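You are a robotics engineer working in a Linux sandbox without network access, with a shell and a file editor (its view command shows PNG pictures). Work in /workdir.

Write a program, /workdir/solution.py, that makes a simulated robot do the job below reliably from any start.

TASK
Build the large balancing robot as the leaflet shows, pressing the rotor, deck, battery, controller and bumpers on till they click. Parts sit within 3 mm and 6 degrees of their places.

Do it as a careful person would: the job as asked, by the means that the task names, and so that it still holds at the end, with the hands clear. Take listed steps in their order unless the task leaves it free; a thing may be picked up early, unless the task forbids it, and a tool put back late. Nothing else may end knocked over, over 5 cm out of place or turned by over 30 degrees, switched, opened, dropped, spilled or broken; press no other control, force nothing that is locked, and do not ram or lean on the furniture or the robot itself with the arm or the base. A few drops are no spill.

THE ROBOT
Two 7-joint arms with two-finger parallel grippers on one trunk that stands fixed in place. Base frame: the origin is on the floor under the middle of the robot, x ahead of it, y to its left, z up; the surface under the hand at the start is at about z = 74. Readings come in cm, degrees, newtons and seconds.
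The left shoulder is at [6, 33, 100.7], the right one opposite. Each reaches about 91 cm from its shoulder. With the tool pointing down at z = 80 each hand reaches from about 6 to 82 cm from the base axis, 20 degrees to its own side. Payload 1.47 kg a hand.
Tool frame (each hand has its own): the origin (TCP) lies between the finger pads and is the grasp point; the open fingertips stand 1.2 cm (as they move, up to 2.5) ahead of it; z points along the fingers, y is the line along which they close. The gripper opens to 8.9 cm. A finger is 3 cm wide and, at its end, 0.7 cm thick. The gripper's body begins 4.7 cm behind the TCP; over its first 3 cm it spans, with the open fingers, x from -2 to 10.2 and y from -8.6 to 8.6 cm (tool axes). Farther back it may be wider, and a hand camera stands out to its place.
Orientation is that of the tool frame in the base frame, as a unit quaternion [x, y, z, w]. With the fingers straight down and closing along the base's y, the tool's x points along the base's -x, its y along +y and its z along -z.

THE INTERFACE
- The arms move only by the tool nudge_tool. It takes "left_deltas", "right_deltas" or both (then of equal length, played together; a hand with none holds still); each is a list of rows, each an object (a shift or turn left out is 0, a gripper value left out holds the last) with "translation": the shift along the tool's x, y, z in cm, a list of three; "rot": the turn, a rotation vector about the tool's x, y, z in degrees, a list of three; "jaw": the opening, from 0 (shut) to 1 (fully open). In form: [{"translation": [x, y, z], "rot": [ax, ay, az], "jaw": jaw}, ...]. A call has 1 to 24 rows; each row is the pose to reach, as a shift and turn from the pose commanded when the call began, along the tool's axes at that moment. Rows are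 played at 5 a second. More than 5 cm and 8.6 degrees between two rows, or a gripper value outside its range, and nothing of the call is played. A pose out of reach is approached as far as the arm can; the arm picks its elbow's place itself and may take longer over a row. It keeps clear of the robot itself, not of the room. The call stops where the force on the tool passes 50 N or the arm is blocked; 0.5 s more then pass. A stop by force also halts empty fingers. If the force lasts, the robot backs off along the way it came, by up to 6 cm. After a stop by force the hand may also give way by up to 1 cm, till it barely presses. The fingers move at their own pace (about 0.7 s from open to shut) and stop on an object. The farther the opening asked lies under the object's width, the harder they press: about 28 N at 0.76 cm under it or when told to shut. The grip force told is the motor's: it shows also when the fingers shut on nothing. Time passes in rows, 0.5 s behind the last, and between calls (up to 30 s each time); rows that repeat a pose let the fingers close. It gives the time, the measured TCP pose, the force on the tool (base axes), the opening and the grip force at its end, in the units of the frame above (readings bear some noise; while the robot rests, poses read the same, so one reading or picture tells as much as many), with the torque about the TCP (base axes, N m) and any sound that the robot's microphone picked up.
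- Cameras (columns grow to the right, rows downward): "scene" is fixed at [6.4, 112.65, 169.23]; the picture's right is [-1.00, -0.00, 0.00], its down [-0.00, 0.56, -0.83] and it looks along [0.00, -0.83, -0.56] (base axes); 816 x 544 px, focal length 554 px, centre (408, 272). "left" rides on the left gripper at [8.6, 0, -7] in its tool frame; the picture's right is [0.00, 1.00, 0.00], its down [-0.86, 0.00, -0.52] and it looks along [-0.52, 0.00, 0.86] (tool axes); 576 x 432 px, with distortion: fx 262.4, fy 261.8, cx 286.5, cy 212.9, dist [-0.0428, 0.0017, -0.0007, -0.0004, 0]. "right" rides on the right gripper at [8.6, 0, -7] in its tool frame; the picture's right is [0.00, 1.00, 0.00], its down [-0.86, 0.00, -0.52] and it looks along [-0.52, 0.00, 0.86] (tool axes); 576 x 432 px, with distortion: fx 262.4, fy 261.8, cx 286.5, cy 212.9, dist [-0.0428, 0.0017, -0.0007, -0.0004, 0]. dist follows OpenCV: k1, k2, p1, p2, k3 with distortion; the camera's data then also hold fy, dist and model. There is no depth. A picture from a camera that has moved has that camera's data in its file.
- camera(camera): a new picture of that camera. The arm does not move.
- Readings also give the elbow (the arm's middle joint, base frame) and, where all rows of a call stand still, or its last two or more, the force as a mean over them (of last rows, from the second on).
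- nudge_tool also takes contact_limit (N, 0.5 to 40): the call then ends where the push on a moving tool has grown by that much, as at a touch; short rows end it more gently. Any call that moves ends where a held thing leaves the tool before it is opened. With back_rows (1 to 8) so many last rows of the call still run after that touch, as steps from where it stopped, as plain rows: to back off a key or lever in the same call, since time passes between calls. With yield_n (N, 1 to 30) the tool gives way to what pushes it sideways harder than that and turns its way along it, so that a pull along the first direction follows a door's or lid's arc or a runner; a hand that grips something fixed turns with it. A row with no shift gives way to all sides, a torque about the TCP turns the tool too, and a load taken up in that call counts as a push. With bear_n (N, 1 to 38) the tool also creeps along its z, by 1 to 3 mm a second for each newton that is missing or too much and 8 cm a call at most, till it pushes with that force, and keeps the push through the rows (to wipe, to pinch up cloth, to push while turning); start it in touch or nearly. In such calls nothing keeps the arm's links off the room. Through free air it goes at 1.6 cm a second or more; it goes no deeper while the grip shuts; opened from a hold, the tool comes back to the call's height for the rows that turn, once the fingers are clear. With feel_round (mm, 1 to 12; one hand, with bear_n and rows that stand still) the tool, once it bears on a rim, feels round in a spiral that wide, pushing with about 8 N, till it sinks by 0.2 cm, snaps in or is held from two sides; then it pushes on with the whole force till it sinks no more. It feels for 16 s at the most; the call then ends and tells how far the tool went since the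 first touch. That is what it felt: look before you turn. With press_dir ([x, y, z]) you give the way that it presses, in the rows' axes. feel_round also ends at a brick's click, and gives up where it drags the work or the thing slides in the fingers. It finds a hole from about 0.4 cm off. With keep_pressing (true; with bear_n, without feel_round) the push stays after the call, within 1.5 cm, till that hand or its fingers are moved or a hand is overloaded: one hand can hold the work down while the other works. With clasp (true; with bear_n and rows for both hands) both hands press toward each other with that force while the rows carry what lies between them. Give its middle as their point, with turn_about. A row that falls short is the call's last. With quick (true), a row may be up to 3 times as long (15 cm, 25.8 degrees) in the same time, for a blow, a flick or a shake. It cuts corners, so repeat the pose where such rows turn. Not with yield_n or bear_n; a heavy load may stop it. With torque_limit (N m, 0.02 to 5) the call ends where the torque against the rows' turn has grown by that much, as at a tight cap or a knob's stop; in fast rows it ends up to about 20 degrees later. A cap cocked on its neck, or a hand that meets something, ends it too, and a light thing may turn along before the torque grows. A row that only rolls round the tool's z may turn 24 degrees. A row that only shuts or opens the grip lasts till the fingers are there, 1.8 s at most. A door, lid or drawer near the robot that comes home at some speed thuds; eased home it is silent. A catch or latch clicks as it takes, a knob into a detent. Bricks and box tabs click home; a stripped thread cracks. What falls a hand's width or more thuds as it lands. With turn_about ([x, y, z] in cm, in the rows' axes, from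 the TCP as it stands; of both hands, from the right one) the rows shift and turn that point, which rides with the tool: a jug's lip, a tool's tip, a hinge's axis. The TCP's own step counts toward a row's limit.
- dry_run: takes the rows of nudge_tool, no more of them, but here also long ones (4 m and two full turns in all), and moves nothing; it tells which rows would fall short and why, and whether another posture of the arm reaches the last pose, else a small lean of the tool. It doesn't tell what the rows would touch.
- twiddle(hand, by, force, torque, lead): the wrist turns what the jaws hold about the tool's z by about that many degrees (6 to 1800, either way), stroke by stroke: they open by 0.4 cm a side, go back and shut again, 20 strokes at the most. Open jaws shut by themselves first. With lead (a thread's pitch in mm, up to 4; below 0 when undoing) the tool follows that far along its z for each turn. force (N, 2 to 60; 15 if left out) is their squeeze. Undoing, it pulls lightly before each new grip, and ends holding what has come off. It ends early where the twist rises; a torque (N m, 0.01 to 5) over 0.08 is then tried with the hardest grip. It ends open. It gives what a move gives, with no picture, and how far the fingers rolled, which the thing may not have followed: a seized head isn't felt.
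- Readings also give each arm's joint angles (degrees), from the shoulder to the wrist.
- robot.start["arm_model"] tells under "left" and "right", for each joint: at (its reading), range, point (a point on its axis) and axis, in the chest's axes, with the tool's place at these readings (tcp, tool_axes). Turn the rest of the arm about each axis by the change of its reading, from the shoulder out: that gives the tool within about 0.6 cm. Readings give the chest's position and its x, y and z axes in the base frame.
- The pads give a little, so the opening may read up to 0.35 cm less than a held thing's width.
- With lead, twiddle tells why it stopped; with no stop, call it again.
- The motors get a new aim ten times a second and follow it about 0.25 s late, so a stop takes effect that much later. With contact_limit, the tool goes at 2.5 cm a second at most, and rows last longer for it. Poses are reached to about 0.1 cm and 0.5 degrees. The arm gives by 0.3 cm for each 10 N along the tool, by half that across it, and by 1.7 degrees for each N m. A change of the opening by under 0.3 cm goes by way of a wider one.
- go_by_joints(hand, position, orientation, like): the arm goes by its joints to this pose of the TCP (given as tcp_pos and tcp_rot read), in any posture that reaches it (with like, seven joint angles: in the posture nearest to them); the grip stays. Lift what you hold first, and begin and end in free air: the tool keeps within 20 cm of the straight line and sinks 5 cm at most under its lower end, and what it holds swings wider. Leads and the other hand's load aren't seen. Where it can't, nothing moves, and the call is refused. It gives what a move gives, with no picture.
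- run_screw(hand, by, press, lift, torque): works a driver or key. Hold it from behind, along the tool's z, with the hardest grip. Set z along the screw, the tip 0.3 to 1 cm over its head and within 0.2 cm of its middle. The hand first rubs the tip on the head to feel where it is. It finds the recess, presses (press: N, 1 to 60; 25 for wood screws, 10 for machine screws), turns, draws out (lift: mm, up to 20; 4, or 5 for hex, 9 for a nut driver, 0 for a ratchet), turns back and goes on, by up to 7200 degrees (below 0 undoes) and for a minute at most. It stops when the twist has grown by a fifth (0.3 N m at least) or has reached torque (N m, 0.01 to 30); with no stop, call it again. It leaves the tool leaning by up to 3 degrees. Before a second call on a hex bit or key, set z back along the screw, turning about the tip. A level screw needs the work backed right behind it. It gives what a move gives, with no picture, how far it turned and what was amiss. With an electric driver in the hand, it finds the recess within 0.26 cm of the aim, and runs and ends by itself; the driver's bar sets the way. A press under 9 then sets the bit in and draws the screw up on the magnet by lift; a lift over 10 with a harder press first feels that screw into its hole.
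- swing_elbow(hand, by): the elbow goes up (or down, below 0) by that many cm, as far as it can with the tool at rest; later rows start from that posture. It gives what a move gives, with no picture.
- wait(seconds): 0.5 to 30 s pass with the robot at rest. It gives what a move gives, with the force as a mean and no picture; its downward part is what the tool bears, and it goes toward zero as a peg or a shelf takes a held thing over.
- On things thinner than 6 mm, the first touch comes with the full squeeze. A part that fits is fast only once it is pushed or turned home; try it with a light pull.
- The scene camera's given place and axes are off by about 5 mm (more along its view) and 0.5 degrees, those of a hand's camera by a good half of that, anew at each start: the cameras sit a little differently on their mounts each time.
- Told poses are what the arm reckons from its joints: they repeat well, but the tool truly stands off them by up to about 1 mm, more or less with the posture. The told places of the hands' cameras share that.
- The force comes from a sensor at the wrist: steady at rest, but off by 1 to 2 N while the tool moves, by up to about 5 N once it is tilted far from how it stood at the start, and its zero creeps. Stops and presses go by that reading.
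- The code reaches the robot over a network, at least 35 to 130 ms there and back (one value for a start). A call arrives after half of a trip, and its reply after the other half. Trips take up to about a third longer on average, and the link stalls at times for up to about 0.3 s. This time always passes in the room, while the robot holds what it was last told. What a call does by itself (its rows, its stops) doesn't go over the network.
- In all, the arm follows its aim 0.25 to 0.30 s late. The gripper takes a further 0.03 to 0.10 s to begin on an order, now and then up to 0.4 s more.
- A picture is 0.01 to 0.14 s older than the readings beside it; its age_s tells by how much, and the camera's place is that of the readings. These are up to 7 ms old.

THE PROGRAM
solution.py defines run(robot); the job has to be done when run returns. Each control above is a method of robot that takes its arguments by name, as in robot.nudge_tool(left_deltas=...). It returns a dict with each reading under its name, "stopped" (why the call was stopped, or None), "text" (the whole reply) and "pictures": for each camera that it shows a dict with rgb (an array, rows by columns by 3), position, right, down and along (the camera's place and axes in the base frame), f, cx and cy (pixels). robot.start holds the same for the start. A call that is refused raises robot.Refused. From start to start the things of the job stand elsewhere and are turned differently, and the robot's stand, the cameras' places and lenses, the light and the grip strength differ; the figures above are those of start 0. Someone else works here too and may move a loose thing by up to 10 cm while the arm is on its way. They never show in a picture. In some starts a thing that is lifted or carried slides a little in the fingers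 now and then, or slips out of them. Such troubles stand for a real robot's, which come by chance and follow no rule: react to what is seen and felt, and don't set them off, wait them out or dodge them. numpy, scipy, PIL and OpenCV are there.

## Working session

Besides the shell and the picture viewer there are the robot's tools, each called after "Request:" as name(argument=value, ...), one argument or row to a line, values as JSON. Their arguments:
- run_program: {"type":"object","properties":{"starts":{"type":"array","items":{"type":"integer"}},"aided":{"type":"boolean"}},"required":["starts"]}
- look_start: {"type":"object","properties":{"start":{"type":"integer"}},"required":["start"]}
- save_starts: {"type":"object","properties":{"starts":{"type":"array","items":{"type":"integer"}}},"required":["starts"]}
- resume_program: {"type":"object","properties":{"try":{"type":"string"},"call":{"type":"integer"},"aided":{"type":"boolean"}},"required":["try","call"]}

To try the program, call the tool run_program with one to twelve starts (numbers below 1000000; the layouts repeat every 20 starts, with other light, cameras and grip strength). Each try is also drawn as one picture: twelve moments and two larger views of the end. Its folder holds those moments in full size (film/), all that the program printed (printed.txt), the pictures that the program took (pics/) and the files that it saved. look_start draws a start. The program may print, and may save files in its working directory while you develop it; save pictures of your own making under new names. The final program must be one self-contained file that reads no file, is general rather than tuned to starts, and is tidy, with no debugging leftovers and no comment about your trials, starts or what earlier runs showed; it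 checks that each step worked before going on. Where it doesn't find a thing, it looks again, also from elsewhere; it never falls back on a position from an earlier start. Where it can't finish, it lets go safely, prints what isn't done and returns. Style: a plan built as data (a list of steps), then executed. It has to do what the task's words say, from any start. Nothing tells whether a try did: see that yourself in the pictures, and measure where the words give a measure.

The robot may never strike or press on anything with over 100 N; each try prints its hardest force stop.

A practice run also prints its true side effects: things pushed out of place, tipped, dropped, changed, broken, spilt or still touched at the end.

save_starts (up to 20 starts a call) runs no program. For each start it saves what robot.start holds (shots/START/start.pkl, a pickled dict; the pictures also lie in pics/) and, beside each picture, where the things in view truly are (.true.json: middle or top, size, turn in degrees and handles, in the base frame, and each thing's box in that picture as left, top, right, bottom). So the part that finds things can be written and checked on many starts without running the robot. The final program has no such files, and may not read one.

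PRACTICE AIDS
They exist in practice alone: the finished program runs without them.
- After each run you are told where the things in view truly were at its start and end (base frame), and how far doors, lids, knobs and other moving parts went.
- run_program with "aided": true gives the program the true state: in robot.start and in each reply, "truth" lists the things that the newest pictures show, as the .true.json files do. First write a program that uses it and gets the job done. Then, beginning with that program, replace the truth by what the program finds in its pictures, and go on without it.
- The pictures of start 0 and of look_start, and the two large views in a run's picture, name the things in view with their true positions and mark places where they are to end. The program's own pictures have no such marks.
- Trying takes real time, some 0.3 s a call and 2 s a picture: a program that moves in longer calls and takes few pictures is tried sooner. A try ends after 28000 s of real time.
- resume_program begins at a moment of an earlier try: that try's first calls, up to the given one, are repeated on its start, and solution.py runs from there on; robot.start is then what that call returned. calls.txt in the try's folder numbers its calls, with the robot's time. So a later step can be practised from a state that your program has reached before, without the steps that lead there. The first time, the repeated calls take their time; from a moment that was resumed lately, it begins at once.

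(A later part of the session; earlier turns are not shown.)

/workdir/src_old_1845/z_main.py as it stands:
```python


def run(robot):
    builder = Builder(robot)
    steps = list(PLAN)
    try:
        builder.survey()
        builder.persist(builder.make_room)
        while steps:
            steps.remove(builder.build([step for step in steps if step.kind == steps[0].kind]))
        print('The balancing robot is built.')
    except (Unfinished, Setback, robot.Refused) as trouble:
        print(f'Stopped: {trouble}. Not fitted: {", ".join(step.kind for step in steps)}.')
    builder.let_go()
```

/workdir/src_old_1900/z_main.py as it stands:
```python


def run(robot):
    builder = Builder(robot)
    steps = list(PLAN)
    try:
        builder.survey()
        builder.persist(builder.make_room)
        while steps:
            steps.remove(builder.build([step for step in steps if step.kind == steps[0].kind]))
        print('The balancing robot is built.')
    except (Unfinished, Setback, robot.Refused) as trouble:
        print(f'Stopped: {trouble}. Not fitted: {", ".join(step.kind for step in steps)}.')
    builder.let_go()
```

```bash
cd /workdir; cat src/g_bench.py src/f_plan.py
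```

```text
# ---------------------------------------------------------------- keeping track of the table

CLEAR_Z = TABLE_Z + 16.5
SURVEY_SPOTS = {'right': (47, -24), 'left': (46, 30)}
LANDMARKS = ['floor', 'top', 'deck', 'rotor']
OTHER_THINGS = ['face rack', 'post rack', 'leaflet', 'battery', 'controller'] + 4 * ['bumper']
SEARCH_TURNS = {'leaflet': 90, 'post rack': 180, 'top': 90, 'battery': 180, 'rotor': 15, 'bumper': 15}
LOOK_ALIKE = {'floor': (0, 90, 180, 270), 'deck': (0, 180), 'controller': (0, 180)}
SEEN, PLAINLY_SEEN, WELL_SEEN = 0.3, 0.42, 0.5


class Unfinished(Exception):
    """The job cannot go on."""


def level(things):
    """Stands things that rest on one another back on the table."""
    T = things[0].pose
    move(things, pose(*T[:2, 3], TABLE_Z, yaw_of(T)) @ inv(T))


def best_fit(things, changes, views, others, sigma, reaches):
    """Fits the things after each of these (weight, change of pose), and keeps the best fit."""
    results = []
    for weight, change in changes:
        trial = [replace(thing, pose=change @ thing.pose) for thing in things]
        share = fit(trial, views, others + trial, sigma, reaches)
        results.append((weight * share, share, trial))
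    _, share, trial = max(results, key=lambda result: result[0], default=(0, 0, things))
    return share, [thing.pose for thing in trial]


def turned(thing):
    """The changes of pose after which a thing looks nearly the same, with equal weights."""
    return [(1, thing.pose @ pose(yaw=yaw) @ inv(thing.pose)) for yaw in LOOK_ALIKE.get(thing.kind, (0,))]


def straighten(thing):
    """Names the most upright of a part's like ends its top, and lays it square if it nearly lies so."""
    T = max((thing.pose @ tumble for tumble in tumbles(thing.kind)), key=lambda T: T[2, 2])
    if HANDLING[thing.kind].turns == ROUND or (thing.kind == 'post' and T[2, 2] < 0.9):
        T = T @ pose(yaw=np.degrees(np.arctan2(-T[2, 0], T[2, 1])))
    flat = resting(thing.shape, T)
    lies_square = np.abs(apply(flat, thing.shape.corners) - apply(T, thing.shape.corners)).max() < 0.25
    thing.pose = flat if lies_square else T


class Bench:
    """The two arms, and what is known of the things on the table."""

    def __init__(self, robot):
        self.arms = right, left = [Arm(robot, name) for name in SURVEY_SPOTS]
        right.partner, left.partner = left, right
        self.scene, self.table, self.floor = [], None, None

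    def group(self, thing):
        """A thing and what stands on it."""
        return [thing] + [part for part in self.scene if part.base is thing]

    def without(self, *things):
        return [thing for thing in self.scene if thing not in things]

    def holder(self):
        return next((arm for arm in self.arms if arm.load), None)

    def passing_height(self, arm, T):
        """The TCP's height at which the hand and its load clear all that stands on the way to T."""
        ends = np.r_[arm.ends(arm.pose), arm.ends(T)]
        hang = -ends[:, 2].min()
        radius = np.linalg.norm(ends[ends[:, 2] < 0, :2], axis=1).max()
        way = arm.way(T)
        points = np.concatenate([[[*way[0], TABLE_Z]]] + [thing.outline() for thing in self.without(arm.load)])
        apart = cdist(points[:, :2], way).min(1)
        return max(CLEAR_Z + hang, points[apart < radius + 3, 2].max() + hang + 1, points[apart < 14, 2].max() - 3)

    def carry(self, arm, T):
        """Takes the tool up, and across to above T, with room for a load to hang lower than it did."""
        height = self.passing_height(arm, T)
        if arm.load:
            height += next((spare for spare in (3, 2, 1) if arm.reaches(at_height(T, height + spare))), 0)
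        if arm.pose[2, 3] < height - 0.5:
            arm.go(at_height(arm.pose, height))
        arm.swing(at_height(T, max(height, T[2, 3])))

    def park(self, arm):
        T = arm.rolled(32, 52 * np.sign(arm.shoulder[1]), 106, 0)
        if np.linalg.norm(T[:2, 3] - arm.pose[:2, 3]) > 1:
            self.carry(arm, T)

    def travel(self, arm, T):
        self.park(arm.partner)
        self.carry(arm, T)

    def look_round(self, arm, xy, z):
        """Four views from above a spot, or from as near to it as the arm gets at its ease."""
        x, y = arm.shoulder[:2] + unit(xy - arm.shoulder[:2]) * np.clip(arm.distance(xy), 30, 56 + (107 - z) / 2)
        self.park(arm.partner)
        views = []
        for roll in np.array([135, 45, -45, -135]) * (1 if arm.roll(arm.pose) > 0 else -1):
            self.carry(arm, arm.rolled(x, y, z, roll))
            if arm.width < FULL_WIDTH - 0.5:
                arm.grip(FULL_WIDTH)
            views.append(arm.look())
        return views

    def look_at(self, xy, z):
        return self.look_round(min((arm for arm in self.arms if not arm.load), key=lambda arm: arm.distance(xy)), xy, z)

    def overview(self, height):
        return [view for arm in self.arms if not arm.load
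                for view in self.look_round(arm, np.array(SURVEY_SPOTS[arm.name], float), height)]

    def find(self, things, survey, least=0.25):
        """Moves the things, as one, to where the survey shows them; False if it shows them nowhere."""
        others = self.without(*things)
        allowed = covered(self.table.corners)
        for other in others:
            if other.pose[2, 3] < TABLE_Z + 0.5:
                allowed &= ~covered(other.outline(), 0.5)
        matches = survey.matches(things, SEARCH_TURNS.get(things[0].kind, 360), allowed, 8)
        changes = matches[1:] + [(score, change @ turn) for score, change in matches[:1]
                                 for _, turn in turned(things[0])]
        share, poses = best_fit(things, changes, survey.views, others, ON_TABLE, (4, 2, 2))
        if share > least:
            for thing, T in zip(things, poses):
                thing.pose = T
        return share > least

    def collect(self, kinds, views):
        """Adds a thing of each kind to the scene, looking again from elsewhere for any not seen."""
        survey = Survey(views)
        if not self.table:
            table = survey.table()
            for user in self, *self.arms, *views:
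                user.table = table
        for kind in kinds:
            things = unpacked(kind)
            if not self.find(things, survey):
                survey = Survey(self.overview(100))
                if not self.find(things, survey):
                    raise Unfinished(f'no {kind} is to be seen')
            self.scene += things

    def survey(self):
        """Finds everything on the table, and measures on the way how the cameras are mounted."""
        views = self.overview(107)
        self.collect(LANDMARKS, views)
        self.floor, landmarks = self.scene[0], self.scene[:]
        for arm in self.arms[::-1]:
            mark = min(landmarks[:2], key=lambda thing: arm.distance(thing.pose[:2, 3]))
            near = self.look_round(arm, mark.pose[:2, 3], 101)
            mount = calibrate(near, landmarks, self.scene, arm.mount)
            for view in views:
                if view.mount is arm.mount:
                    view.mount, view.pose = mount, view.told @ mount
            views, arm.mount = views + near, mount
        self.collect(OTHER_THINGS, views)

    def refit(self, thing, survey, lost):
        """Brings a thing that stands on the table up to date; False if the survey does not show it."""
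        things = [one for one in self.group(thing) if one is thing or one is not lost]
        others = self.without(lost, *things)
        if sum(len(Edges(view, one, others)) for view in survey.views for one in things) < 40:
            return False
        share, poses = best_fit(things, [(1, np.eye(4))], survey.views, others, ON_TABLE, (8, 4, 2, 2))
        if share < WELL_SEEN:
            before = thing.pose
            if self.find(self.group(thing), survey, max(PLAINLY_SEEN, share + 0.2)):
                if np.linalg.norm(thing.pose[:2, 3] - before[:2, 3]) < 15 or thing is lost:
                    return True
                move(self.group(thing), before @ inv(thing.pose))
        if share > SEEN:
            move(self.group(thing), poses[0] @ inv(thing.pose))
        return share > SEEN

    def trace(self, part, views):
        """Looks for a part in any attitude, then again from close by; False if it is not found."""
        others = self.without(part)
        guesses = [T for T in (part.pose, part.origin) if T is not None] + stray_poses(part.shape, views, others)
        T, share = locate(part, guesses, views, others)
        if share > SEEN:
            near = self.look_at(apply(T, part.shape.middle)[:2], 96)
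            T, share = locate(part, [T, *stray_poses(part.shape, near, others)], near, others)
        if share > WELL_SEEN:
            part.pose, part.base = T, None
            straighten(part)
        return share > WELL_SEEN

    def find_again(self, thing):
        """Looks for a thing that is not where it was: first round that place, then everywhere."""
        place = thing.middle()[:2]
        for look in (lambda: self.look_at(place, 104), lambda: self.overview(107), lambda: self.overview(98)):
            survey = Survey(look())
            for other in self.without(thing):
                if other.base is None and other.tilt() < 1 and abs(other.pose[2, 3] - TABLE_Z) < 0.3:
                    self.refit(other, survey, thing)
            if self.trace(thing, survey.views) if thing.kind in PINCHES else self.refit(thing, survey, thing):
                return
        raise Unfinished(f'the {thing.kind} is not to be found again')


# ---------------------------------------------------------------- the plan

@dataclass(frozen=True)
class Handling:
    """How a kind of part is gripped, in its own frame, and how it goes onto the assembly."""
    spot: tuple            # x and y of the grip, and the height of the fingertips
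    widths: dict           # its width between the fingers, by the tool's yaw
    turns: int = 360       # the yaw after which it is the same again
    tumbles: int = 360     # the same for a turn about its y
    entry: float = 0.0     # how far above its seat it first meets the assembly
    clicks: bool = False
    edge_on: bool = False  # the camera of the hand that holds it sees only its edge


ROUND = 30


def all_round(width):
    return dict.fromkeys(range(0, 360, ROUND), width)


HANDLING = {
    'floor': Handling((0, 0, FLOOR_TOP + 0.1), {90: 3.58, 270: 3.58}),
    'rotor': Handling((0, 0, 0.55), all_round(2.0), ROUND, entry=1.35, clicks=True),
    'deck': Handling((0, 1.6, 0.5), {90: 3.95, 270: 3.95}, entry=1.2, clicks=True),
    'battery': Handling((0, 0, 3.6), {0: 2.0, 90: 3.4, 180: 2.0, 270: 3.4}, 180, entry=1.1, clicks=True),
    'controller': Handling((0, 0, 0.3), {90: 4.2, 270: 4.2}, entry=0.65, clicks=True),
    'post': Handling((0, 0, 7.8), dict.fromkeys((0, 90, 180, 270), 1.6), 90, 180, entry=13.45),
    'drive face': Handling((0, 0, 10.1), {0: 0.3, 180: 0.3}, 360, 90, entry=12.1, edge_on=True),
    'plain face': Handling((0, 0, 8.5), {0: 0.3, 180: 0.3}, 180, 90, entry=12.1, edge_on=True),
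    'top': Handling((0, 0, 0.42), all_round(2.5), 90, entry=1.35),
    'bumper': Handling((0, 0, 0.15), all_round(2.19), ROUND, entry=1.05, clicks=True),
}

# Where else a part that has fallen over can be pinched: a point, the axis of closing and the width.
X, Y, Z = np.eye(3)
DIAMETERS = [pose(yaw=yaw)[:3, 0] for yaw in range(0, 180, ROUND)]
FACE_PINCHES = [(apply(about((0, 0, POST_LENGTH / 2), pose(pitch=turn)), point), axis, width)
                for turn in (0, 90, 180, 270)
                for point, axis, width in (((0, 0, 0.6), X if turn % 180 else Z, 1.2), ((0, 0, 0.6), Y, 0.3),
                                           ((5.2, 0, 0.9), Y, 0.3))]
PINCHES = {
    'rotor': [*(((0, 0, 0.22), axis, 7.57) for axis in DIAMETERS),
              *(((0, 0, 0.22) + side * axis, Z, 0.45) for axis in DIAMETERS for side in (-3.1, 3.1))],
    'deck': [*(((0, y, 0.2), X, 5.62) for y in (-3.5, 0, 3.5)), ((0, 1.95, 1.0), Y, 2.55), ((0, -1.97, 0.9), Y, 2.39),
             *(((x, y, 0.2), Z, 0.4) for x in (-2.0, 2.0) for y in (-4.1, 4.1))],
    'battery': [*(((0, 0, z), axis, width) for z in (0.7, 3.15, 5.6) for axis, width in ((X, 3.4), (Y, 2.0))),
                ((0, 0, 3.15), Z, 6.3)],
    'controller': [((0, 0, 0.93), X, 4.2), ((0, 0, 0.93), Y, 2.6)],
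    'post': [((0, 0, z), axis, 1.6) for z in (0.8, 2.5, 4.5, 7.6, 9.6, 11.3) for axis in (X, Y)],
    'drive face': FACE_PINCHES + [((0, -1.27, POST_LENGTH / 2), axis, 7.55) for axis in (X, Z)],
    'plain face': FACE_PINCHES,
    'top': [(side * axis + 0.15 * Z, axis, 1.62) for side in (-6.49, 6.49) for axis in (X, Y)],
    'bumper': [((0, 0, z), axis, 2.19) for z in (-0.1, 0.5) for axis in DIAMETERS],
}


@dataclass(eq=False)
class Step:
    """A part and its seat in the frame of the floor plate, whose front is towards -y."""
    kind: str
    seat: np.ndarray
    covers_posts: bool = False


# Steps of the same kind may be done in any order.
DECK_Z, TOP_Z = 4.8, FLOOR_TOP + POST_LENGTH
PLAN = [
    Step('rotor', pose(0, 0, 2.68)),
    Step('deck', pose(0, 0.04, DECK_Z)),
    Step('battery', pose(0, 2.0, DECK_Z + 0.5)),
    Step('controller', pose(0, -1.94, DECK_Z + 0.58)),
    *(Step('post', pose(x, y, FLOOR_TOP)) for x, y in CORNERS),
    Step('drive face', pose(0, ROD_AT, FLOOR_TOP)),
    Step('drive face', pose(ROD_AT, 0, FLOOR_TOP, -90)),
    Step('plain face', pose(0, -ROD_AT, FLOOR_TOP)),
    Step('plain face', pose(-ROD_AT, 0, FLOOR_TOP, 90)),
    Step('top', pose(0, 0, TOP_Z), covers_posts=True),
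    *(Step('bumper', pose(x, y, TOP_Z + 0.3)) for x, y in CORNERS),
]


def tumbles(kind):
    """The turns end over end, in its own frame, after which a part is the same again."""
    return [about((0, 0, SHAPES[kind].middle[2]), pose(pitch=angle)) for angle in range(0, 360, HANDLING[kind].tumbles)]
```

```bash
cd /workdir; cat src/i_build.py src/z_main.py
```

```text
# ---------------------------------------------------------------- building

TRIES, MOST_SKEW = 12, 3.0
HOVER, LIFT = 0.5, 3.0
SNUG, LOOSE = (0.04, 0.05, 0.3, 0.1, 0.3, 0.2), (0.4, 0.05, 0.4, 0.05, 4.0, 0.05)
IN_SLOT = (0.005, 0.2, 0.03, 1.0, 0.02, 0.5)
PECKS = [(0, 0), (0, 0), (0.12, 0), (-0.12, 0), (0, 0.1), (0, -0.1), (0.22, 0), (-0.22, 0), (0, 0.2), (0, -0.2)]


def leeway(part, sigma):
    """How far a part may be off; the turn of a round one cannot be seen."""
    return (*sigma[:5], 0.01) if HANDLING[part.kind].turns == ROUND else sigma


def slides(arm):
    """The holds into which a load may have slid along the fingers."""
    return [pose(z=z) @ arm.gripped for z in np.arange(0.5, grip_in_use(arm).depth(), 0.6)]


def swings(arm):
    """The holds into which a load may have swung between the fingers; of a round one that cannot be seen."""
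    pads = (0, 0, tip_reach(arm.held_width) - 1)
    angles = () if HANDLING[arm.load.kind].turns == ROUND else (-32, -20, -9, 0, 9, 20, 32)
    return [about(pads, pose(pitch=angle)) @ arm.gripped for angle in angles]


class Builder(Planner):
    """Carries out the moves, and checks each."""

    def measure_hold(self, arm, views):
        """Measures how the load lies in the fingers; False if the views do not show it."""
        load, tool = arm.load, views[0].tool
        others = self.without(load)

        def fitted(hold, sigma, reaches):
            trial = replace(load, pose=tool @ hold)
            share = fit([trial], views, others + [trial], leeway(load, sigma), reaches, tool)
            return share, share * sum(Edges(view, trial, others).found() for view in views), inv(tool) @ trial.pose

        usual = SNUG if len(views) == 1 else LOOSE
        share, merit, hold = fitted(arm.gripped, usual, (4, 2, 2))
        for starts, sigma, doubtful, gain in (slides, usual, 0.95, 1.1), (swings, LOOSE, 0.6, 1.4):
            for start in starts(arm) if share < doubtful else ():
                other = fitted(start, sigma, (6, 3, 2))
                if other[0] > max(share, WELL_SEEN) and other[1] > gain * merit:
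                    share, merit, hold = other
                    arm.gripped = hold
        if share > SEEN:
            arm.hold, load.pose = hold, arm.pose @ hold
        return share > SEEN

    def close_on(self, grip, where):
        """From just short of a part at `where`, moves in and grips it; gives its pose in the tool frame."""
        arm, part, T = grip.arm, grip.part, where @ grip.tool
        arm.go(backed(T, grip.depth() + 1.5), 1.0, 6)
        if not (arm.go(backed(T, 0.6), 1.0, 5) and arm.go(T, 0.15, 4)) and untwist(inv(arm.pose) @ T)[2] > 0.3:
            arm.go(backed(arm.pose, 2))
            raise Setback(f'the fingers landed on something at the {part.kind}', part)
        arm.grip(0)
        if abs(arm.width - grip.width) > min(0.4, grip.width / 2):
            self.back_off(grip)
            raise Setback(f'the fingers missed the {part.kind}', part)
        kept_by_the_pads = [1, 0, 1, 0, 1, 0]
        return twist(untwist(inv(arm.pose) @ T) * kept_by_the_pads) @ inv(grip.tool)

    def back_off(self, grip):
        grip.arm.load = None
        grip.arm.grip(grip.width + grip.opening)
        grip.arm.go(backed(grip.arm.aim, grip.depth() + 4), 2.0)

    def measure_part(self, part, view):
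        """Measures from close by a part that is about to be picked up, and first the rack that it is in."""
        sigma = leeway(part, (1, 1, 0.03, 0.02, 0.02, 5)) if part.tilt() < 0.5 else (0.4, 0.4, 0.1, 2, 2, 4)
        if rack := part.base:
            share, (T,) = best_fit([rack], turned(rack), [view], self.without(rack), ON_TABLE, (8, 4, 2, 2))
            if share < WELL_SEEN:
                raise Setback(f'the {rack.kind} is not where it was', rack)
            move(self.group(rack), T @ inv(rack.pose))
            sigma = IN_SLOT if HANDLING[part.kind].edge_on else sigma
        trials, others = [replace(part, pose=change @ part.pose) for _, change in turned(part)], self.without(part)
        frame = pose(*part.middle(), yaw_of(part.pose))
        shares = [fit([trial], [view], others + [trial], sigma, (12, 6, 3, 2), frame) for trial in trials]
        if max(shares) < SEEN:
            raise Setback(f'the {part.kind} is not where it was', part)
        part.pose = part.origin = trials[int(np.argmax(shares))].pose

    def approach(self, grip):
        """Brings the hand up to a part, and checks that it lies as was thought."""
        arm, part, before = grip.arm, grip.part, grip.part.pose
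        T = backed(part.pose @ grip.tool, grip.depth() + 3)
        self.travel(arm, T)
        arm.grip(grip.width + grip.opening)
        if not arm.go(T, 2.0, 6):
            raise Setback(f'something is in the way of the {part.kind}', part)
        self.measure_part(part, arm.look())
        change = untwist(inv(before) @ part.pose)
        if np.linalg.norm(change[:3]) > 1 or np.linalg.norm(change[3:]) > 10:
            raise Setback(f'the {part.kind} lies otherwise than was thought')

    def pick(self, grip):
        arm, part = grip.arm, grip.part
        self.approach(grip)
        arm.take(part, self.close_on(grip, part.pose))
        part.base = None
        arm.to_height(arm.pose[2, 3] + LIFT, 0.6, 15)

    def drag(self, grip, where):
        """Sets the shut fingers lightly on a part, draws it along the table and looks where it went."""
        arm, part = grip.arm, grip.part
        shift = pose(*(where - part.pose)[:2, 3])
        self.approach(grip)
        T = part.pose @ grip.tool
        if arm.go(raised(T, 0.6), 1.0, 5) and not arm.to_height(T[2, 3] - 1.0, 0.1, 3):
            arm.press(line(arm.aim, shift @ arm.aim, 0.6)[:24], 5)
            part.pose = shift @ part.pose
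        arm.go(backed(arm.pose, 4), 2.0)
        self.find_again(part)

    def set_down(self, arm, where):
        """Puts the load down at a free place, by touch. The floor plate is carried there low."""
        part = arm.load
        if part is self.floor:
            arm.go(raised(where @ inv(arm.hold), LIFT), 1.0, 8)
        else:
            self.travel(arm, where @ inv(arm.hold))
        seen = self.measure_hold(arm, [arm.look()])
        T = where @ inv(arm.hold)
        arm.hover(raised(T, 1.0))
        arm.to_height(T[2, 3] - 1.5, 0.1, 4)
        self.back_off(replace(grip_in_use(arm), opening=PINCH_OPENING))
        if not seen or part.tilt() > 4 or abs(part.pose[2, 3] - TABLE_Z) > 0.4:
            raise Setback(f'the {part.kind} may not stand upright', part)
        level([part])

    def hand_over(self, giver, where, taker):
        """Holds the load up between the arms, where the other hand takes it."""
        part, arm = giver.load, taker.arm
        self.travel(giver, where @ inv(giver.hold))
        self.measure_hold(giver, [giver.look()])
        arm.grip(taker.width + taker.opening)
        arm.swing(backed(part.pose @ taker.tool, 18))
        arm.go(backed(part.pose @ taker.tool, taker.depth() + 3), 2.0, 6)
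        seen = replace(part)
        if fit([seen], [arm.look()], self.without(part) + [seen], (0.2, 0.2, 0.2, 1, 1, 1), (8, 4, 2, 2)) < SEEN:
            seen = part
        try:
            hold = self.close_on(taker, seen.pose)
        except Setback as setback:
            part.fumbles += 1
            arm.go(backed(arm.pose, 12))
            raise Setback(setback, None if giver.load else part) from None
        given = replace(grip_in_use(giver), opening=PINCH_OPENING)
        arm.take(part, max((hold @ tumble for tumble in tumbles(part.kind)), key=lambda T: -T[2, 2]))
        self.back_off(given)
        giver.go(backed(giver.pose, 8))

    def call_watcher(self, arm, hover):
        """Brings the free hand to where it sees from the side a load that hovers over its seat."""
        watcher = arm.partner
        for T in self.watching_poses(arm, hover)[:4]:
            try:
                watcher.grip(FULL_WIDTH)
                watcher.swing(T)
                return watcher
            except Setback:
                if not arm.load:
                    raise
        return None

    def measure_assembly(self, views):
        assembly = self.group(self.floor)
        level(assembly)
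        if fit(assembly, views, self.scene, (0.7, 0.7, 0.1, 0.1, 0.1, 3)) < PLAINLY_SEEN:
            raise Setback('the assembly is not where it was', self.floor)

    def sight(self, arm, watcher):
        """Measures where the assembly stands; gives the views, the watcher's brought into line with the arm's."""
        assembly, views = self.group(self.floor), [arm.look()]
        self.measure_assembly(views)
        if watcher:
            view, seen = watcher.look(), [replace(thing) for thing in assembly]
            fit(seen, [view], self.without(*assembly) + seen, (0.2, 0.2, 0.2, 0.15, 0.15, 0.15), (4, 2, 2))
            view.pose = self.floor.pose @ inv(seen[0].pose) @ view.pose
            views.append(view)
        return views

    def slide_home(self, arm, home, entry):
        """Lowers a part that lies loosely in its seat; True if it went in and came to rest."""
        if not arm.to_height(home + entry - 0.7, 0.1, 4):
            return False
        arm.ease(min(home + 0.6, arm.pose[2, 3]), 0.5, 6)
        return not arm.to_height(home - 0.6, 0.1, 4) and arm.pose[2, 3] < home + 0.3 * entry

    def press_home(self, arm, home, entry):
        """Presses a part on, harder each time; True if it clicked."""
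        clicks = arm.clicks
        arm.to_height(home - 0.5, 0.1, 4)
        if arm.clicks == clicks and arm.pose[2, 3] > home + entry - 0.3:
            arm.press([arm.aim] * 3, 8, feel_round=3)
        if arm.clicks == clicks and arm.pose[2, 3] > home + entry - 0.15:
            return False
        for force in (12, 18, 26, 36):
            arm.to_height(arm.pose[2, 3] - 2.0, 0.1, force)
            if arm.clicks > clicks:
                return True
        return False

    def insert(self, arm, seat):
        """Takes the load to its seat; where it does not go in, measures anew and tries beside."""
        part, handling = arm.load, HANDLING[arm.load.kind]
        lift = handling.entry + HOVER
        hover = raised(self.floor.pose @ seat @ inv(arm.hold), lift)
        self.travel(arm, hover)
        watcher = self.call_watcher(arm, hover) if handling.edge_on else None
        push = self.press_home if handling.clicks else self.slide_home
        for peck in [None, *PECKS]:
            views = self.sight(arm, watcher)
            self.measure_hold(arm, views)
            T = self.floor.pose @ seat @ pose(*peck or ()) @ inv(views[0].tool @ arm.hold) @ arm.pose
            if np.linalg.norm(untwist(inv(hover) @ T)[3:]) > 8:
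                raise Setback(f'the {part.kind} has turned in the fingers')
            if not arm.hover(raised(T, lift)):
                arm.ease(arm.pose[2, 3] + LIFT, 0.5, 6)
            elif not peck:
                continue
            else:
                arm.settle(raised(T, lift), apply(arm.hold, (0, 0, handling.entry / 3)))
                if push(arm, T[2, 3], handling.entry):
                    return self.release(arm, seat, watcher)
                if not arm.ease(T[2, 3] + lift, 0.5, 6):
                    self.back_off(grip_in_use(arm))
                    raise Setback(f'the {part.kind} is stuck', part)
            if part.is_tall() and not watcher:
                watcher = self.call_watcher(arm, hover)
        raise Setback(f'the {part.kind} does not go into its seat', self.floor)

    def is_seated(self, part, seat):
        turns = itertools.product(range(0, 360, HANDLING[part.kind].turns), tumbles(part.kind))
        offs = (untwist(inv(self.floor.pose @ seat @ pose(yaw=yaw) @ tumble) @ part.pose) for yaw, tumble in turns)
        return any(np.linalg.norm(off[:3]) < 0.3 and np.linalg.norm(off[3:]) < 5 for off in offs)

    def release(self, arm, seat, watcher):
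        """Lets the load go in its seat; if it is of those that do not click, looks whether it sits there."""
        part = arm.load
        self.back_off(grip_in_use(arm))
        part.base, part.pose = self.floor, self.floor.pose @ seat
        if not HANDLING[part.kind].clicks:
            views = self.sight(arm, watcher)
            trial = replace(part)
            share = fit([trial], views, self.without(part) + [trial], (0.1, 0.1, 0.3, 0.5, 0.5, 1), (6, 3, 2))
            if share < SEEN or not self.is_seated(trial, seat):
                part.base = None
                raise Setback(f'the {part.kind} does not seem to sit in its seat', part)
        level(self.group(self.floor))

    def skew(self, post, views):
        """How far a seated post is turned on its rod."""
        seen, sigma = replace(post), (0.1, 0.1, 0.1, 0.3, 0.3, 10)
        fit([seen], views, self.without(post) + [seen], sigma, (3, 2, 2), pose(*post.middle()))
        return abs(untwist(inv(post.pose) @ seen.pose)[5])

    def stroke(self, grip):
        """Pinches a seated post lightly and slides the pads down it, which turns it square to them."""
        arm, post = grip.arm, grip.part
        self.travel(arm, backed(post.pose @ grip.tool, 4))
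        arm.grip(grip.width + grip.opening)
        arm.hover(backed(post.pose @ grip.tool, 4))
        self.sight(arm, None)
        above = backed(post.pose @ grip.tool, 2)
        arm.hover(above)
        arm.settle(above, (0, 0, 0))
        if arm.go(backed(arm.aim, -2), 0.3, 4):
            arm.grip(grip.width - 0.22)
            arm.go(backed(arm.aim, -1.2), 0.2, 15)
        self.back_off(grip)

    def square_posts(self):
        """Strokes the posts that the faces have turned on their rods; True if it saw none such."""
        views = self.look_at(self.floor.pose[:2, 3], 99)
        self.measure_assembly(views)
        skewed = [part for part in self.scene if part.kind == 'post' and self.skew(part, views) > MOST_SKEW]
        level(self.group(self.floor))
        for post in skewed:
            for _, grip in self.pickups(strip_grips(self.arms, post))[:1]:
                self.stroke(grip)
        return not skewed

    def carry_out(self, move):
        arm = move.grip.arm
        if not move.grip.width:
            return self.drag(move.grip, move.goal)
        if not arm.load:
            self.pick(move.grip)
        if move.taker:
            self.hand_over(arm, move.goal, move.taker)
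        elif move.step:
            self.insert(arm, move.goal)
        else:
            self.set_down(arm, move.goal)

    def persist(self, attempt, tries=TRIES):
        """Repeats an attempt till it finds its aim met, and looks anew after each setback; False if it never does."""
        missing = []
        for _ in range(tries):
            try:
                while missing:
                    self.find_again(missing[-1])
                    missing.pop()
                if attempt():
                    return True
            except Setback as setback:
                print(f'Setback: {setback}.')
                missing += [setback.thing] if setback.thing else []
        return False

    def prepare(self):
        """Makes one move towards a table with room to build; True if none is needed."""
        if move := self.make_room():
            self.carry_out(move)
        return not move

    def build(self, steps):
        """Does one of these steps, which are of one kind, and gives it back."""
        parts = [thing for thing in self.scene if thing.kind == steps[0].kind and thing.base is not self.floor]

        def done():
            by_sight = not (self.holder() or HANDLING[steps[0].kind].clicks)
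            return [(part, step) for part, step in itertools.product(parts, steps)
                    if (by_sight or part.base is self.floor) and self.is_seated(part, step.seat)]

        def advance():
            if not done():
                self.carry_out(self.choose(steps, parts))
            return done()

        if steps[0].covers_posts and not self.persist(self.square_posts, 5):
            print('A post may not stand square on its rod.')
        if not self.persist(advance):
            raise Unfinished(f'a {steps[0].kind} could not be fitted in many tries')
        part, step = done()[0]
        part.base, part.pose = self.floor, self.floor.pose @ step.seat
        return step

    def let_go(self):
        """Puts down whatever a hand still holds, and takes both hands out of the way."""
        if arm := self.holder():
            grip, part = grip_in_use(arm), arm.load
            places = [part.origin] + [standing(grip, xy, yaw_of(part.pose)) for xy in self.free_spots(part, [arm])]
            with contextlib.suppress(Setback):
                self.set_down(arm, min(places, key=lambda where: awkwardness(grip, where, self.without(part))))
        for arm in self.arms:
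            with contextlib.suppress(Setback):
                self.park(arm)


def run(robot):
    builder = Builder(robot)
    steps = list(PLAN)
    try:
        builder.survey()
        if not builder.persist(builder.prepare):
            raise Unfinished('no room could be made to build in')
        while steps:
            steps.remove(builder.build([step for step in steps if step.kind == steps[0].kind]))
        print('The balancing robot is built.')
    except (Unfinished, Setback, robot.Refused) as trouble:
        print(f'Stopped: {trouble}. Not fitted: {", ".join(step.kind for step in steps)}.')
    builder.let_go()
```

```bash
cd /workdir; cat src/h_choose.py src/d_stray.py
```

```text
# ---------------------------------------------------------------- choosing hand and grip

PICK_OPENING, PINCH_OPENING, RELEASE_OPENING = 1.6, 1.0, 0.8
MOST_LEAN, MOST_SEATING_LEAN = 62, 30
MEETING = (44, 0, 108)
RODS = np.c_[CORNERS, np.zeros(4)]
PILLARS = [Thing('shoulder', SHAPES['shoulder'], pose(x, y, TABLE_Z)) for x, y, _ in SHOULDERS.values()]


@dataclass(eq=False)
class Grip:
    arm: Arm
    part: Thing
    tool: np.ndarray     # the tool's pose in the part's frame
    width: float
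    opening: float = PICK_OPENING

    def hand(self, where):
        """The open hand, with the part at `where`."""
        return self.arm.hand(where @ self.tool, self.width + self.opening)

    def depth(self):
        """How far the part reaches in past the fingertips."""
        return tip_reach(self.width) - apply(inv(self.tool), self.part.shape.corners)[:, 2].min()


@dataclass
class Move:
    """A grip, and where its part is to go: onto the assembly, to the other hand or onto the table."""
    grip: Grip
    goal: np.ndarray       # in the floor plate's frame if there is a step, else in the base frame
    step: Step = None
    taker: Grip = None


def grip_in_use(arm):
    return Grip(arm, arm.load, inv(arm.hold), arm.held_width, RELEASE_OPENING)


def grips(arms, part, leans=(0,)):
    """The grips from above, with which a part is seated if they do not lean."""
    x, y, z = HANDLING[part.kind].spot
    found = []
    for arm, (yaw, width), lean in itertools.product(arms, HANDLING[part.kind].widths.items(), leans):
        tips = tool_pose(x, y, z + 1.5 * abs(np.sin(np.radians(lean))), yaw, lean)
        found.append(Grip(arm, part, backed(tips, tip_reach(width)), width))
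    return found


def pinches(arms, part):
    """Other grips on a part, as it lies, that keep the fingers above the table."""
    found = []
    for (point, axis, width), yaw, pitch in itertools.product(PINCHES[part.kind], (0, 180), range(-60, 61, 15)):
        closing = part.pose[:3, :3] @ axis
        tips = tool_pose(0, 0, 0, np.degrees(np.arctan2(-closing[0], closing[1])))
        tips = pose(*apply(part.pose, point)) @ turn_onto(tips[:3, 1], closing) @ tips @ pose(yaw=yaw, pitch=pitch)
        tips = tips @ pose(x=1.1 * tips[2, 0])
        if lean_of(tips) < MOST_LEAN:
            room = (tips[2, 3] - TABLE_Z - np.abs(tips[2, :2]) @ [1.5, width / 2 + 1.1]) / -tips[2, 2]
            for depth in {min(depth, room) for depth in (0.4, 1.2) if room > 0.12}:
                tool = inv(part.pose) @ backed(tips, tip_reach(width) - depth)
                found += [Grip(arm, part, tool, width, PINCH_OPENING) for arm in arms]
    return [grip for grip in found if gap(grip.hand(part.pose), part) > 0.2]


def strip_grips(arms, post):
    """The grips on a seated post that take only its outer strip, and so pass the faces in its slots."""
    outward = np.sign(apply(inv(post.pose), post.base.middle())[:2]) * -1.88
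    found = []
    for arm, (yaw, width) in itertools.product(arms, HANDLING[post.kind].widths.items()):
        tips = tool_pose(*outward * np.abs(pose(yaw=yaw)[:2, 0]), POST_LENGTH - 1.2, yaw)
        found.append(Grip(arm, post, backed(tips, tip_reach(width)), width, PINCH_OPENING))
    return found


def fingertip_holds(arms, part):
    """The ways to set the shut fingers on top of a part."""
    points = np.unique(apply(part.pose, [point for point, _, _ in PINCHES[part.kind]]).round(2), axis=0)
    leans = [pose(pitch=angle) for angle in (0, -20, 20, -40, 40)] + [pose(roll=angle) for angle in (-48, 48)]
    found = []
    for x, y, _ in points:
        top = 200 - min(cast([part], [x, y, 200] + 0.5 * side, -Z[None])[0][0] for side in (X, -X, Y, -Y))
        for yaw, lean in itertools.product(range(0, 360, 30), leans if top > TABLE_Z else ()):
            tips = tool_pose(x, y, top, yaw) @ lean
            lowest_edge = np.sign(tips[2, :2].round(3)) * [1.5, 0.6]
            found += [Grip(arm, part, inv(part.pose) @ tips @ pose(*lowest_edge, -tip_reach(0)), 0, 0) for arm in arms]
    return [grip for grip in found if gap(grip.hand(part.pose), part) > -0.15]


def awkwardness(grip, where, obstacles):
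    """How bad it is to work with this grip on its part at `where`; inf if it cannot be done."""
    arm, tool, part = grip.arm, where @ grip.tool, replace(grip.part, pose=where)
    above = raised(tool, max(2, CLEAR_Z - part.lowest()))
    if lean_of(tool) > MOST_LEAN or not (arm.reaches(tool) and arm.reaches(above, ARM_SPAN + 0.8)):
        return np.inf
    hand = grip.hand(where)
    room = min(gap(hand, other) for other in obstacles + PILLARS)
    if room < 0.15 or hand.lowest() < TABLE_Z - 0.1:
        return np.inf
    eye = apply(tool, CAMERA_MOUNT[:3, 3])
    sight = apply(where, [0, 0, 0.5]) - eye
    hidden = cast(obstacles, eye, unit(sight)[None])[0][0] < np.linalg.norm(sight) - 2
    across = max(0, np.sign(arm.shoulder[1]) * -arm.heading(tool) - 50) / 5
    return (1 / room + hidden + across + (arm.roll(tool) / 150) ** 4 + max(0, arm.stretch(above) - 55) / 5
            + lean_of(tool) / 6)


def hand_clear(grip, where):
    """The part's pose on the table, or as little above it as the hand needs."""
    return raised(where, np.clip(TABLE_Z - grip.hand(where).lowest(), 0, 1.2))


def standing(grip, xy, yaw):
    return hand_clear(grip, pose(*xy, TABLE_Z, yaw))


class Planner(Bench):
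    """Works out the next move from how things stand."""

    def pickups(self, choice, also=()):
        return ranked((awkwardness(grip, grip.part.pose, [*self.without(grip.part), *also]), grip) for grip in choice)

    def held(self):
        """The grip that a hand has already, as a pickup that costs nothing."""
        return [(0, grip_in_use(arm)) for arm in self.arms if arm.load]

    def openness(self, things):
        """For each cell of the grid, how far it is from the table's edge and from these things."""
        free = covered(self.table.corners)
        for thing in things:
            free &= ~covered(thing.outline(), 3.0 * thing.is_tall())
        return cv2.distanceTransform(np.uint8(free), cv2.DIST_L2, 5) * CELL

    def free_spots(self, part, arms, also=()):
        """A few places on the table with room for a part, in reach of these arms and near the assembly."""
        room = self.openness([*self.without(part), *also]) - np.hypot(*part.shape.corners.T[:2]).max()
        merit = np.minimum(room, 4) - np.linalg.norm(GRID - self.floor.pose[:2, 3], axis=-1) / 20
        usable = np.all([room > 0.5, *(np.abs(arm.distance(GRID) - 45) < 17 for arm in arms)], 0)
        spots = []
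        while usable.any() and len(spots) < 6:
            spots.append(GRID[usable][merit[usable].argmax()])
            usable &= np.linalg.norm(GRID - spots[-1], axis=-1) > 4
        return spots

    def to_seat(self, grip, steps, known):
        """The moves that seat a part with this grip; `known` keeps the costs already worked out."""
        grip = replace(grip, opening=RELEASE_OPENING)
        for step, yaw in itertools.product(steps, range(0, 360, HANDLING[grip.part.kind].turns)):
            seat = step.seat @ pose(yaw=yaw)
            key = grip.arm, grip.width, *(seat @ grip.tool).round(2).flat
            if key not in known:
                known[key] = awkwardness(grip, self.floor.pose @ seat, self.without(grip.part))
            if lean_of(seat @ grip.tool) < MOST_SEATING_LEAN:
                yield known[key], Move(grip, seat, step)

    def to_table(self, grip, seatings, spots):
        """The moves to a spot from which the part can be taken with one of the grips that seat it."""
        others = self.without(grip.part)
        for xy in [] if HANDLING[grip.part.kind].edge_on else spots:
            options = []
            for where in (standing(grip, xy, yaw) for yaw in range(0, 360, 30)):
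                if (cost := awkwardness(grip, where, others)) < np.inf:
                    onward = [more + awkwardness(taker, where, others) for more, taker in seatings]
                    options.append((cost + min(onward), Move(grip, where)))
            if ranked(options):
                return options
        return []

    def to_partner(self, grip, seating_cost):
        """The moves by which the other hand takes the part in the air, with a grip from its top."""
        giver, hand = grip.arm, grip.hand(np.eye(4))
        towards = unit(giver.partner.shoulder - giver.shoulder)
        takers = grips([giver.partner], grip.part)
        for tumble, plain, short in itertools.product(tumbles(grip.part.kind), takers, (0, 0.42)):
            taker = replace(plain, tool=tumble @ backed(plain.tool, short))
            if (room := min(gap(hand, one.hand(np.eye(4))) for one in (taker, replace(taker, opening=0)))) < 0.25:
                continue
            onward = min(seating_cost(plain), 15) + 1 / room + (1 - tumble[2, 2]) + 8 * short
            upright = turn_onto(grip.tool[:3, 2] - taker.tool[:3, 2], towards)
            for turn in range(0, 360, 15):
                where = pose(pitch=turn) @ upright
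                where = pose(*(MEETING - apply(where, grip.part.shape.middle))) @ where
                poses = [(one.arm, backed(where @ one.tool, back)) for one in (grip, taker) for back in (0, 18)]
                if all(arm.reaches(T) and lean_of(T) < 95 for arm, T in poses):
                    yield onward + sum((arm.roll(T) / 150) ** 4 + lean_of(T) / 90 for arm, T in poses), Move(
                        grip, where, taker=taker)

    def to_clearing(self, grip, spots, most_tilt):
        """The moves that leave a part in the open, where it sinks onto a broad side with at most this tilt."""
        part, others, size = grip.part, self.without(grip.part), grip.part.shape.high - grip.part.shape.low
        for lean in range(-60, 61, 15):
            held = replace(part, pose=tool_pose(0, 0, 0, 0, lean) @ inv(grip.tool))
            lying = replace(part, pose=resting(part.shape, held.pose))
            sinks = np.linalg.norm(untwist(inv(held.pose) @ lying.pose)[3:])
            if np.abs(lying.pose[2, :3]) @ size < 1.9 * size.min() and lying.tilt() < most_tilt and sinks < 35:
                centred = pose(*-held.middle()[:2], TABLE_Z - held.lowest()) @ held.pose
                for xy, yaw in itertools.product(spots[:2], range(0, 360, 45)):
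                    where = hand_clear(grip, pose(*xy, 0, yaw) @ centred)
                    yield awkwardness(grip, where, others) + (lying.tilt() + 2 * sinks) / 5, Move(grip, where)

    def to_open(self, part):
        """The best move that draws a hemmed-in part towards open ground; None if there is none."""
        others, outline, goals = self.without(part), part.outline(), []
        openness = np.minimum(self.openness(others), 5)

        def room(shift):
            return openness[tuple(np.round(((outline + shift)[:, :2] - GRID[0, 0]) / CELL).astype(int).T)].mean()

        lie = cv2.minAreaRect(np.float32(outline[:, :2]))[2]
        for yaw in lie + np.arange(0, 360, 22.5):
            for length in range(1, 13):
                shift = length * pose(yaw=yaw)[:3, 0]
                trial = replace(part, pose=pose(*shift + 0.2 * Z) @ part.pose)
                blocked = min(gap(trial, other) for other in others) < -0.15
                if blocked or self.table.distance(outline + shift).max() > -2:
                    break
                if length % 3 == 0 and room(shift) > room(0) + 0.15:
                    goals.append((length / 12 - room(shift), shift))
        holds = self.pickups(fingertip_holds(self.arms, part))
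        for (_, shift), (_, grip) in itertools.product(ranked(goals), holds[:40]):
            if all(awkwardness(grip, pose(*share * shift) @ part.pose, others) < np.inf for share in (1, 0.66, 0.33)):
                return Move(grip, pose(*shift) @ part.pose)
        return None

    def choose_for(self, part, steps):
        """The best move that seats this part, or else brings it nearer to that; None if there is none."""
        known = {}

        def seating_cost(grip):
            return min((cost for cost, _ in self.to_seat(grip, steps, known)), default=np.inf)

        def best(starts, way):
            onward = ((cost, ranked(way(grip))) for cost, grip in starts)
            options = ((cost + moves[0][0], moves[0][1]) for cost, moves in onward if moves)
            return next((move for _, move in ranked(itertools.islice(options, 12))), None)

        held = self.held()
        if move := best(held or self.pickups(grips(self.arms, part)), lambda grip: self.to_seat(grip, steps, known)):
            return move
        seatings = ranked((seating_cost(grip), grip) for grip in grips(self.arms, part))[:4]
        if not seatings:
            return None
        starts = held or self.pickups(grips(self.arms, part, (0, -12, 12, -24, 24)) + pinches(self.arms, part))
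        spots = self.free_spots(part, self.arms)
        ways = [(starts[:30], lambda grip: self.to_table(grip, seatings, spots)),
                (starts, lambda grip: self.to_clearing(grip, spots, part.tilt() - 30)),
                (starts, lambda grip: self.to_clearing(grip, spots, part.tilt() + 30))]
        ways.insert(3 if part.fumbles > 1 else int(part.tilt() < 45),
                    (starts, lambda grip: self.to_partner(grip, seating_cost)))
        return next(filter(None, itertools.starmap(best, ways)), None)

    def choose(self, steps, parts):
        """The next move towards one of these steps: with the part in work, else the easiest to pick up."""
        def order(part):
            return part.origin is None, min([np.inf] + [cost for cost, _ in self.pickups(grips(self.arms, part))])

        for part in [grip.part for _, grip in self.held()] or sorted(parts, key=order):
            if move := self.choose_for(part, steps) or not (self.holder() or part.base) and self.to_open(part):
                return move
        raise Unfinished(f'no hand can bring a {steps[0].kind} to its seat')

    def floor_shift(self):
        """The least shift that brings the rods within reach of the racks' arm, and the loose parts in its way."""
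        rack = next(thing for thing in self.scene if thing.kind == 'face rack')
        arm = min(self.arms, key=lambda arm: arm.distance(rack.pose[:2, 3]))
        reach = WRIST_ASIDE + np.sqrt(ARM_SPAN ** 2 - (CLEAR_Z + POST_LENGTH + WRIST_BEHIND - arm.shoulder[2]) ** 2)
        rods, plate = apply(self.floor.pose, RODS), apply(self.floor.pose, 1.17 * RODS)
        if arm.distance(rods[:, :2]).max() < reach:
            return np.zeros(3), []
        others = [(other, other.outline()) for other in self.without(self.floor) if not other.base]
        options = []
        for shift in np.mgrid[-25:25.0, -25:25.0, :1].reshape(3, -1).T:
            if arm.distance((rods + shift)[:, :2]).max() < reach - 2.5 and self.table.distance(plate + shift).max() < 0:
                there, swept = footprint(plate + shift), footprint(np.r_[plate, plate + shift])
                in_way = [other for other, points in others
                          if there.distance(points).min() < (2.5 if other.kind in HANDLING else 0.7)
                          or (other.is_tall() and swept.distance(points).min() < 0.2)]
                if all(other.kind in HANDLING for other in in_way):
                    options.append((np.linalg.norm(shift) + 6 * len(in_way), shift, in_way))
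        if not options:
            raise Unfinished('the floor plate cannot be brought within reach')
        return ranked(options)[0][1:]

    def make_room(self):
        """The next move towards a floor plate within reach that will hem no part in; None if there is none."""
        shift, in_way = self.floor_shift()
        goal = at_height(pose(*shift) @ self.floor.pose, TABLE_Z)
        built = [Thing(step.kind, SHAPES[step.kind], goal @ step.seat) for step in PLAN]
        hemmed_in = [part for part in self.scene if part.kind == PLAN[-1].kind
                     and not self.pickups(grips(self.arms, part), built)]
        parts = in_way or ([self.floor] if shift.any() else hemmed_in)
        for _, grip in self.held() or self.pickups([grip for part in parts for grip in grips(self.arms, part)]):
            part = grip.part
            places = [standing(grip, xy, yaw_of(part.pose)) for xy in self.free_spots(part, [grip.arm], built)]
            for where in [goal] if part is self.floor else places:
                if awkwardness(grip, where, self.without(part)) < np.inf:
                    return Move(grip, where)
        return None

    def watching_poses(self, arm, hover):
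        """Poses from which the other hand's camera sees from the side what this arm holds at `hover`."""
        watcher, hand, options = arm.partner, arm.hand(raised(hover, -POST_LENGTH)), []
        for yaw, lean in itertools.product(range(0, 360, 10), (20, 32)):
            T = tool_pose(0, 0, 0, yaw, lean)
            T = pose(*(apply(hover, arm.hold[:3, 3]) - apply(T @ CAMERA_MOUNT, [0, 0, 32]))) @ T
            facing = abs(np.sin(np.radians(yaw - yaw_of(hover))))
            if facing > 0.6 and watcher.reaches(T):
                if min(gap(watcher.hand(T, FULL_WIDTH), other) for other in [*self.scene, hand]) > 3.5:
                    options.append((watcher.stretch(T) / 20 - facing + (watcher.roll(T) / 150) ** 4, T))
        return [T for _, T in ranked(options)]


# ---------------------------------------------------------------- finding a part that fell

class Evidence:
    """Where a view shows something of these colours that the known scene does not explain."""

    def __init__(self, view, scene, colours):
        self.view, self.eye = view, view.pose[:3, 3]
        rgb = view.image[::2, ::2]
        size = rgb.shape[:2]
        self.rays = view.rays(2 * np.stack(np.meshgrid(np.arange(size[1]), np.arange(size[0])), -1))
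        depth, expected = view.expected(scene, self.rays)
        expected[expected == COLOUR_ID['pale']] = COLOUR_ID['unsure']
        known = np.zeros(size)
        for colour in np.unique(expected):
            alike = 1.0 if colour == COLOUR_ID['unsure'] else likeness(rgb, colour) ** 0.5
            known = np.maximum(known, alike * cv2.dilate(np.uint8(expected == colour).reshape(size), np.ones((3, 3))))
        wanted = np.max([likeness(rgb, colour) ** 0.5 for colour in colours], 0)
        self.merit = np.float32(np.log(0.15 + (1.2 + 1.3 * wanted) * (1 - known) + 0.85 * wanted * known))
        self.depth = np.float32(depth).reshape(size)

    def seeds(self, count, random):
        """Points in space behind the pixels that speak most for the part."""
        chance = np.maximum(np.float64(cv2.blur(self.merit, (3, 3)).ravel()), 0) ** 2 + EPS
        chosen = random.choice(len(chance), count, p=chance / chance.sum())
        depth = self.depth.ravel()[chosen] - 16 * random.random(count) ** 2
        return self.eye + depth[:, None] * self.rays[chosen]

    def weigh(self, points, normals, blur):
        """For each row of surface points, the merit of the pixels that they would cover."""
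        pixels = np.float32(self.view.project(points.reshape(-1, 3))).reshape(len(points), -1, 2)
        towards = self.eye - points
        distance = np.sqrt(np.einsum('nmi,nmi->nm', towards, towards))
        facing = np.maximum(np.einsum('nmi,nmi->nm', towards, normals), 0) / distance
        seen = self.view.inside(pixels) * (distance < self.view.sample(pixels / 2, self.depth))
        return np.mean(seen * facing * self.view.sample(pixels / 2, cv2.GaussianBlur(self.merit, (0, 0), blur)), 1)


def surface_marks(shape, random, count=80):
    """Points spread over a shape's surface, taken from its middle, with their normals."""
    points = random.uniform(shape.low - 0.05, shape.high + 0.05, (20000, 3))
    points = points[np.abs(shape.distance(points) - 0.025) < 0.025][:count]
    slopes = [shape.distance(points + step) - shape.distance(points) for step in 1e-4 * np.eye(3)]
    return points - shape.middle, unit(np.transpose(slopes))


def spread_out(order, places, count):
    """The first `count` in this order, but no more than a quarter of them from one neighbourhood."""
    chosen, taken = [], Counter()
    for k in order:
        cell = tuple(np.floor(places[k, :2] / 10))
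        taken[cell] += 1
        if taken[cell] <= count / 4:
            chosen.append(k)
    return chosen[:count]


def stray_poses(shape, views, scene, count=8):
    """Distinct poses, in any attitude, for a shape to cover what the scene leaves unexplained."""
    random = np.random.default_rng(0)
    evidence = [Evidence(view, scene, {solid.colour for solid in shape.solids}) for view in views]
    marks, normals = surface_marks(shape, random)
    radius = np.linalg.norm(marks, axis=1).max()

    def placed(turns, places):
        return marks @ turns.transpose(0, 2, 1) + places[:, None]

    def scores(turns, places, blur):
        points, turned_normals = placed(turns, places), normals @ turns.transpose(0, 2, 1)
        sunk = np.maximum(TABLE_Z - points[..., 2].min(1), 0)
        return np.mean([one.weigh(points, turned_normals, blur) for one in evidence], 0) - 0.1 * sunk

    seeds = np.concatenate([one.seeds(8000 // len(views), random) for one in evidence])
    turns = Rotation.random(len(seeds), random).as_matrix()
    places = seeds - np.einsum('nij,nj->ni', turns, random.choice(marks, len(seeds)))
    for keep, stride in (1500, 1.0), (600, 0.6), (300, 0.4), (150, 0.25), (100, 0.12):
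        best = scores(turns, places, 2.5 * stride)
        order = spread_out(np.argsort(-best), places, keep)
        turns, places, best = turns[order], places[order], best[order]
        for _ in range(25):
            steps = random.normal(0, stride, (2, len(best), 3))
            trial = Rotation.from_rotvec(steps[0] / radius).as_matrix() @ turns, places + steps[1]
            score = scores(*trial, 2.5 * stride)
            better = score > best
            turns[better], places[better], best[better] = trial[0][better], trial[1][better], score[better]
    found, clouds = [], placed(turns, places)
    for k in np.argsort(-best):
        if all(cdist(clouds[k], clouds[other]).min(1).mean() > 0.25 + 0.1 * radius for other in found):
            found.append(k)
    return [twist(np.r_[places[k], Rotation.from_matrix(turns[k]).as_rotvec(degrees=True)]) @ pose(*-shape.middle)
            for k in spread_out(found, places, count)]


def resting(shape, T):
    """The pose nearest to T in which a shape lies square on the table."""
    up = max([*T.T[:3, :3], *-T.T[:3, :3]], key=lambda axis: axis[2])
    T = about(apply(T, shape.middle), turn_onto(up, [0, 0, 1])) @ T
    return raised(T, TABLE_Z - apply(T, shape.corners)[:, 2].min())


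def attitudes(shape, T):
    """The poses in which a shape takes up about the same room as at T, and those laid on the table."""
    turns = [about(shape.middle, twist(np.r_[0, 0, 0, turn]))
             for turn in Rotation.create_group('O').as_rotvec(degrees=True)]
    poses = [T @ turn for turn in turns
             if np.abs(np.ptp(apply(turn, shape.corners), axis=0) - (shape.high - shape.low)).max() < 0.9]
    return poses + [resting(shape, one) for one in poses]


def locate(thing, guesses, views, others):
    """The pose in which the views show a part that may lie anyhow, and the share of edges that fit."""
    def refined(T, reaches):
        trial = replace(thing, pose=T)
        share = fit([trial], views, others + [trial], (0.7, 0.7, 0.7, 8, 8, 8), reaches, pose(*trial.middle()))
        support = min(trial.lowest() - TABLE_Z, max(0, min(gap(trial, other) for other in others)))
        found = sum(Edges(view, trial, others).found() for view in views)
        return -found * share / (1 + (support / 0.5) ** 2), share, trial.pose

    rough = ranked(refined(T, (6, 3)) for T in guesses)
    rough = ranked(rough + [refined(T, (6, 3)) for T in attitudes(thing.shape, rough[0][2])])
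    _, share, T = ranked(refined(T, (3, 2, 2)) for _, _, T in rough[:4])[0]
    return T, share
```

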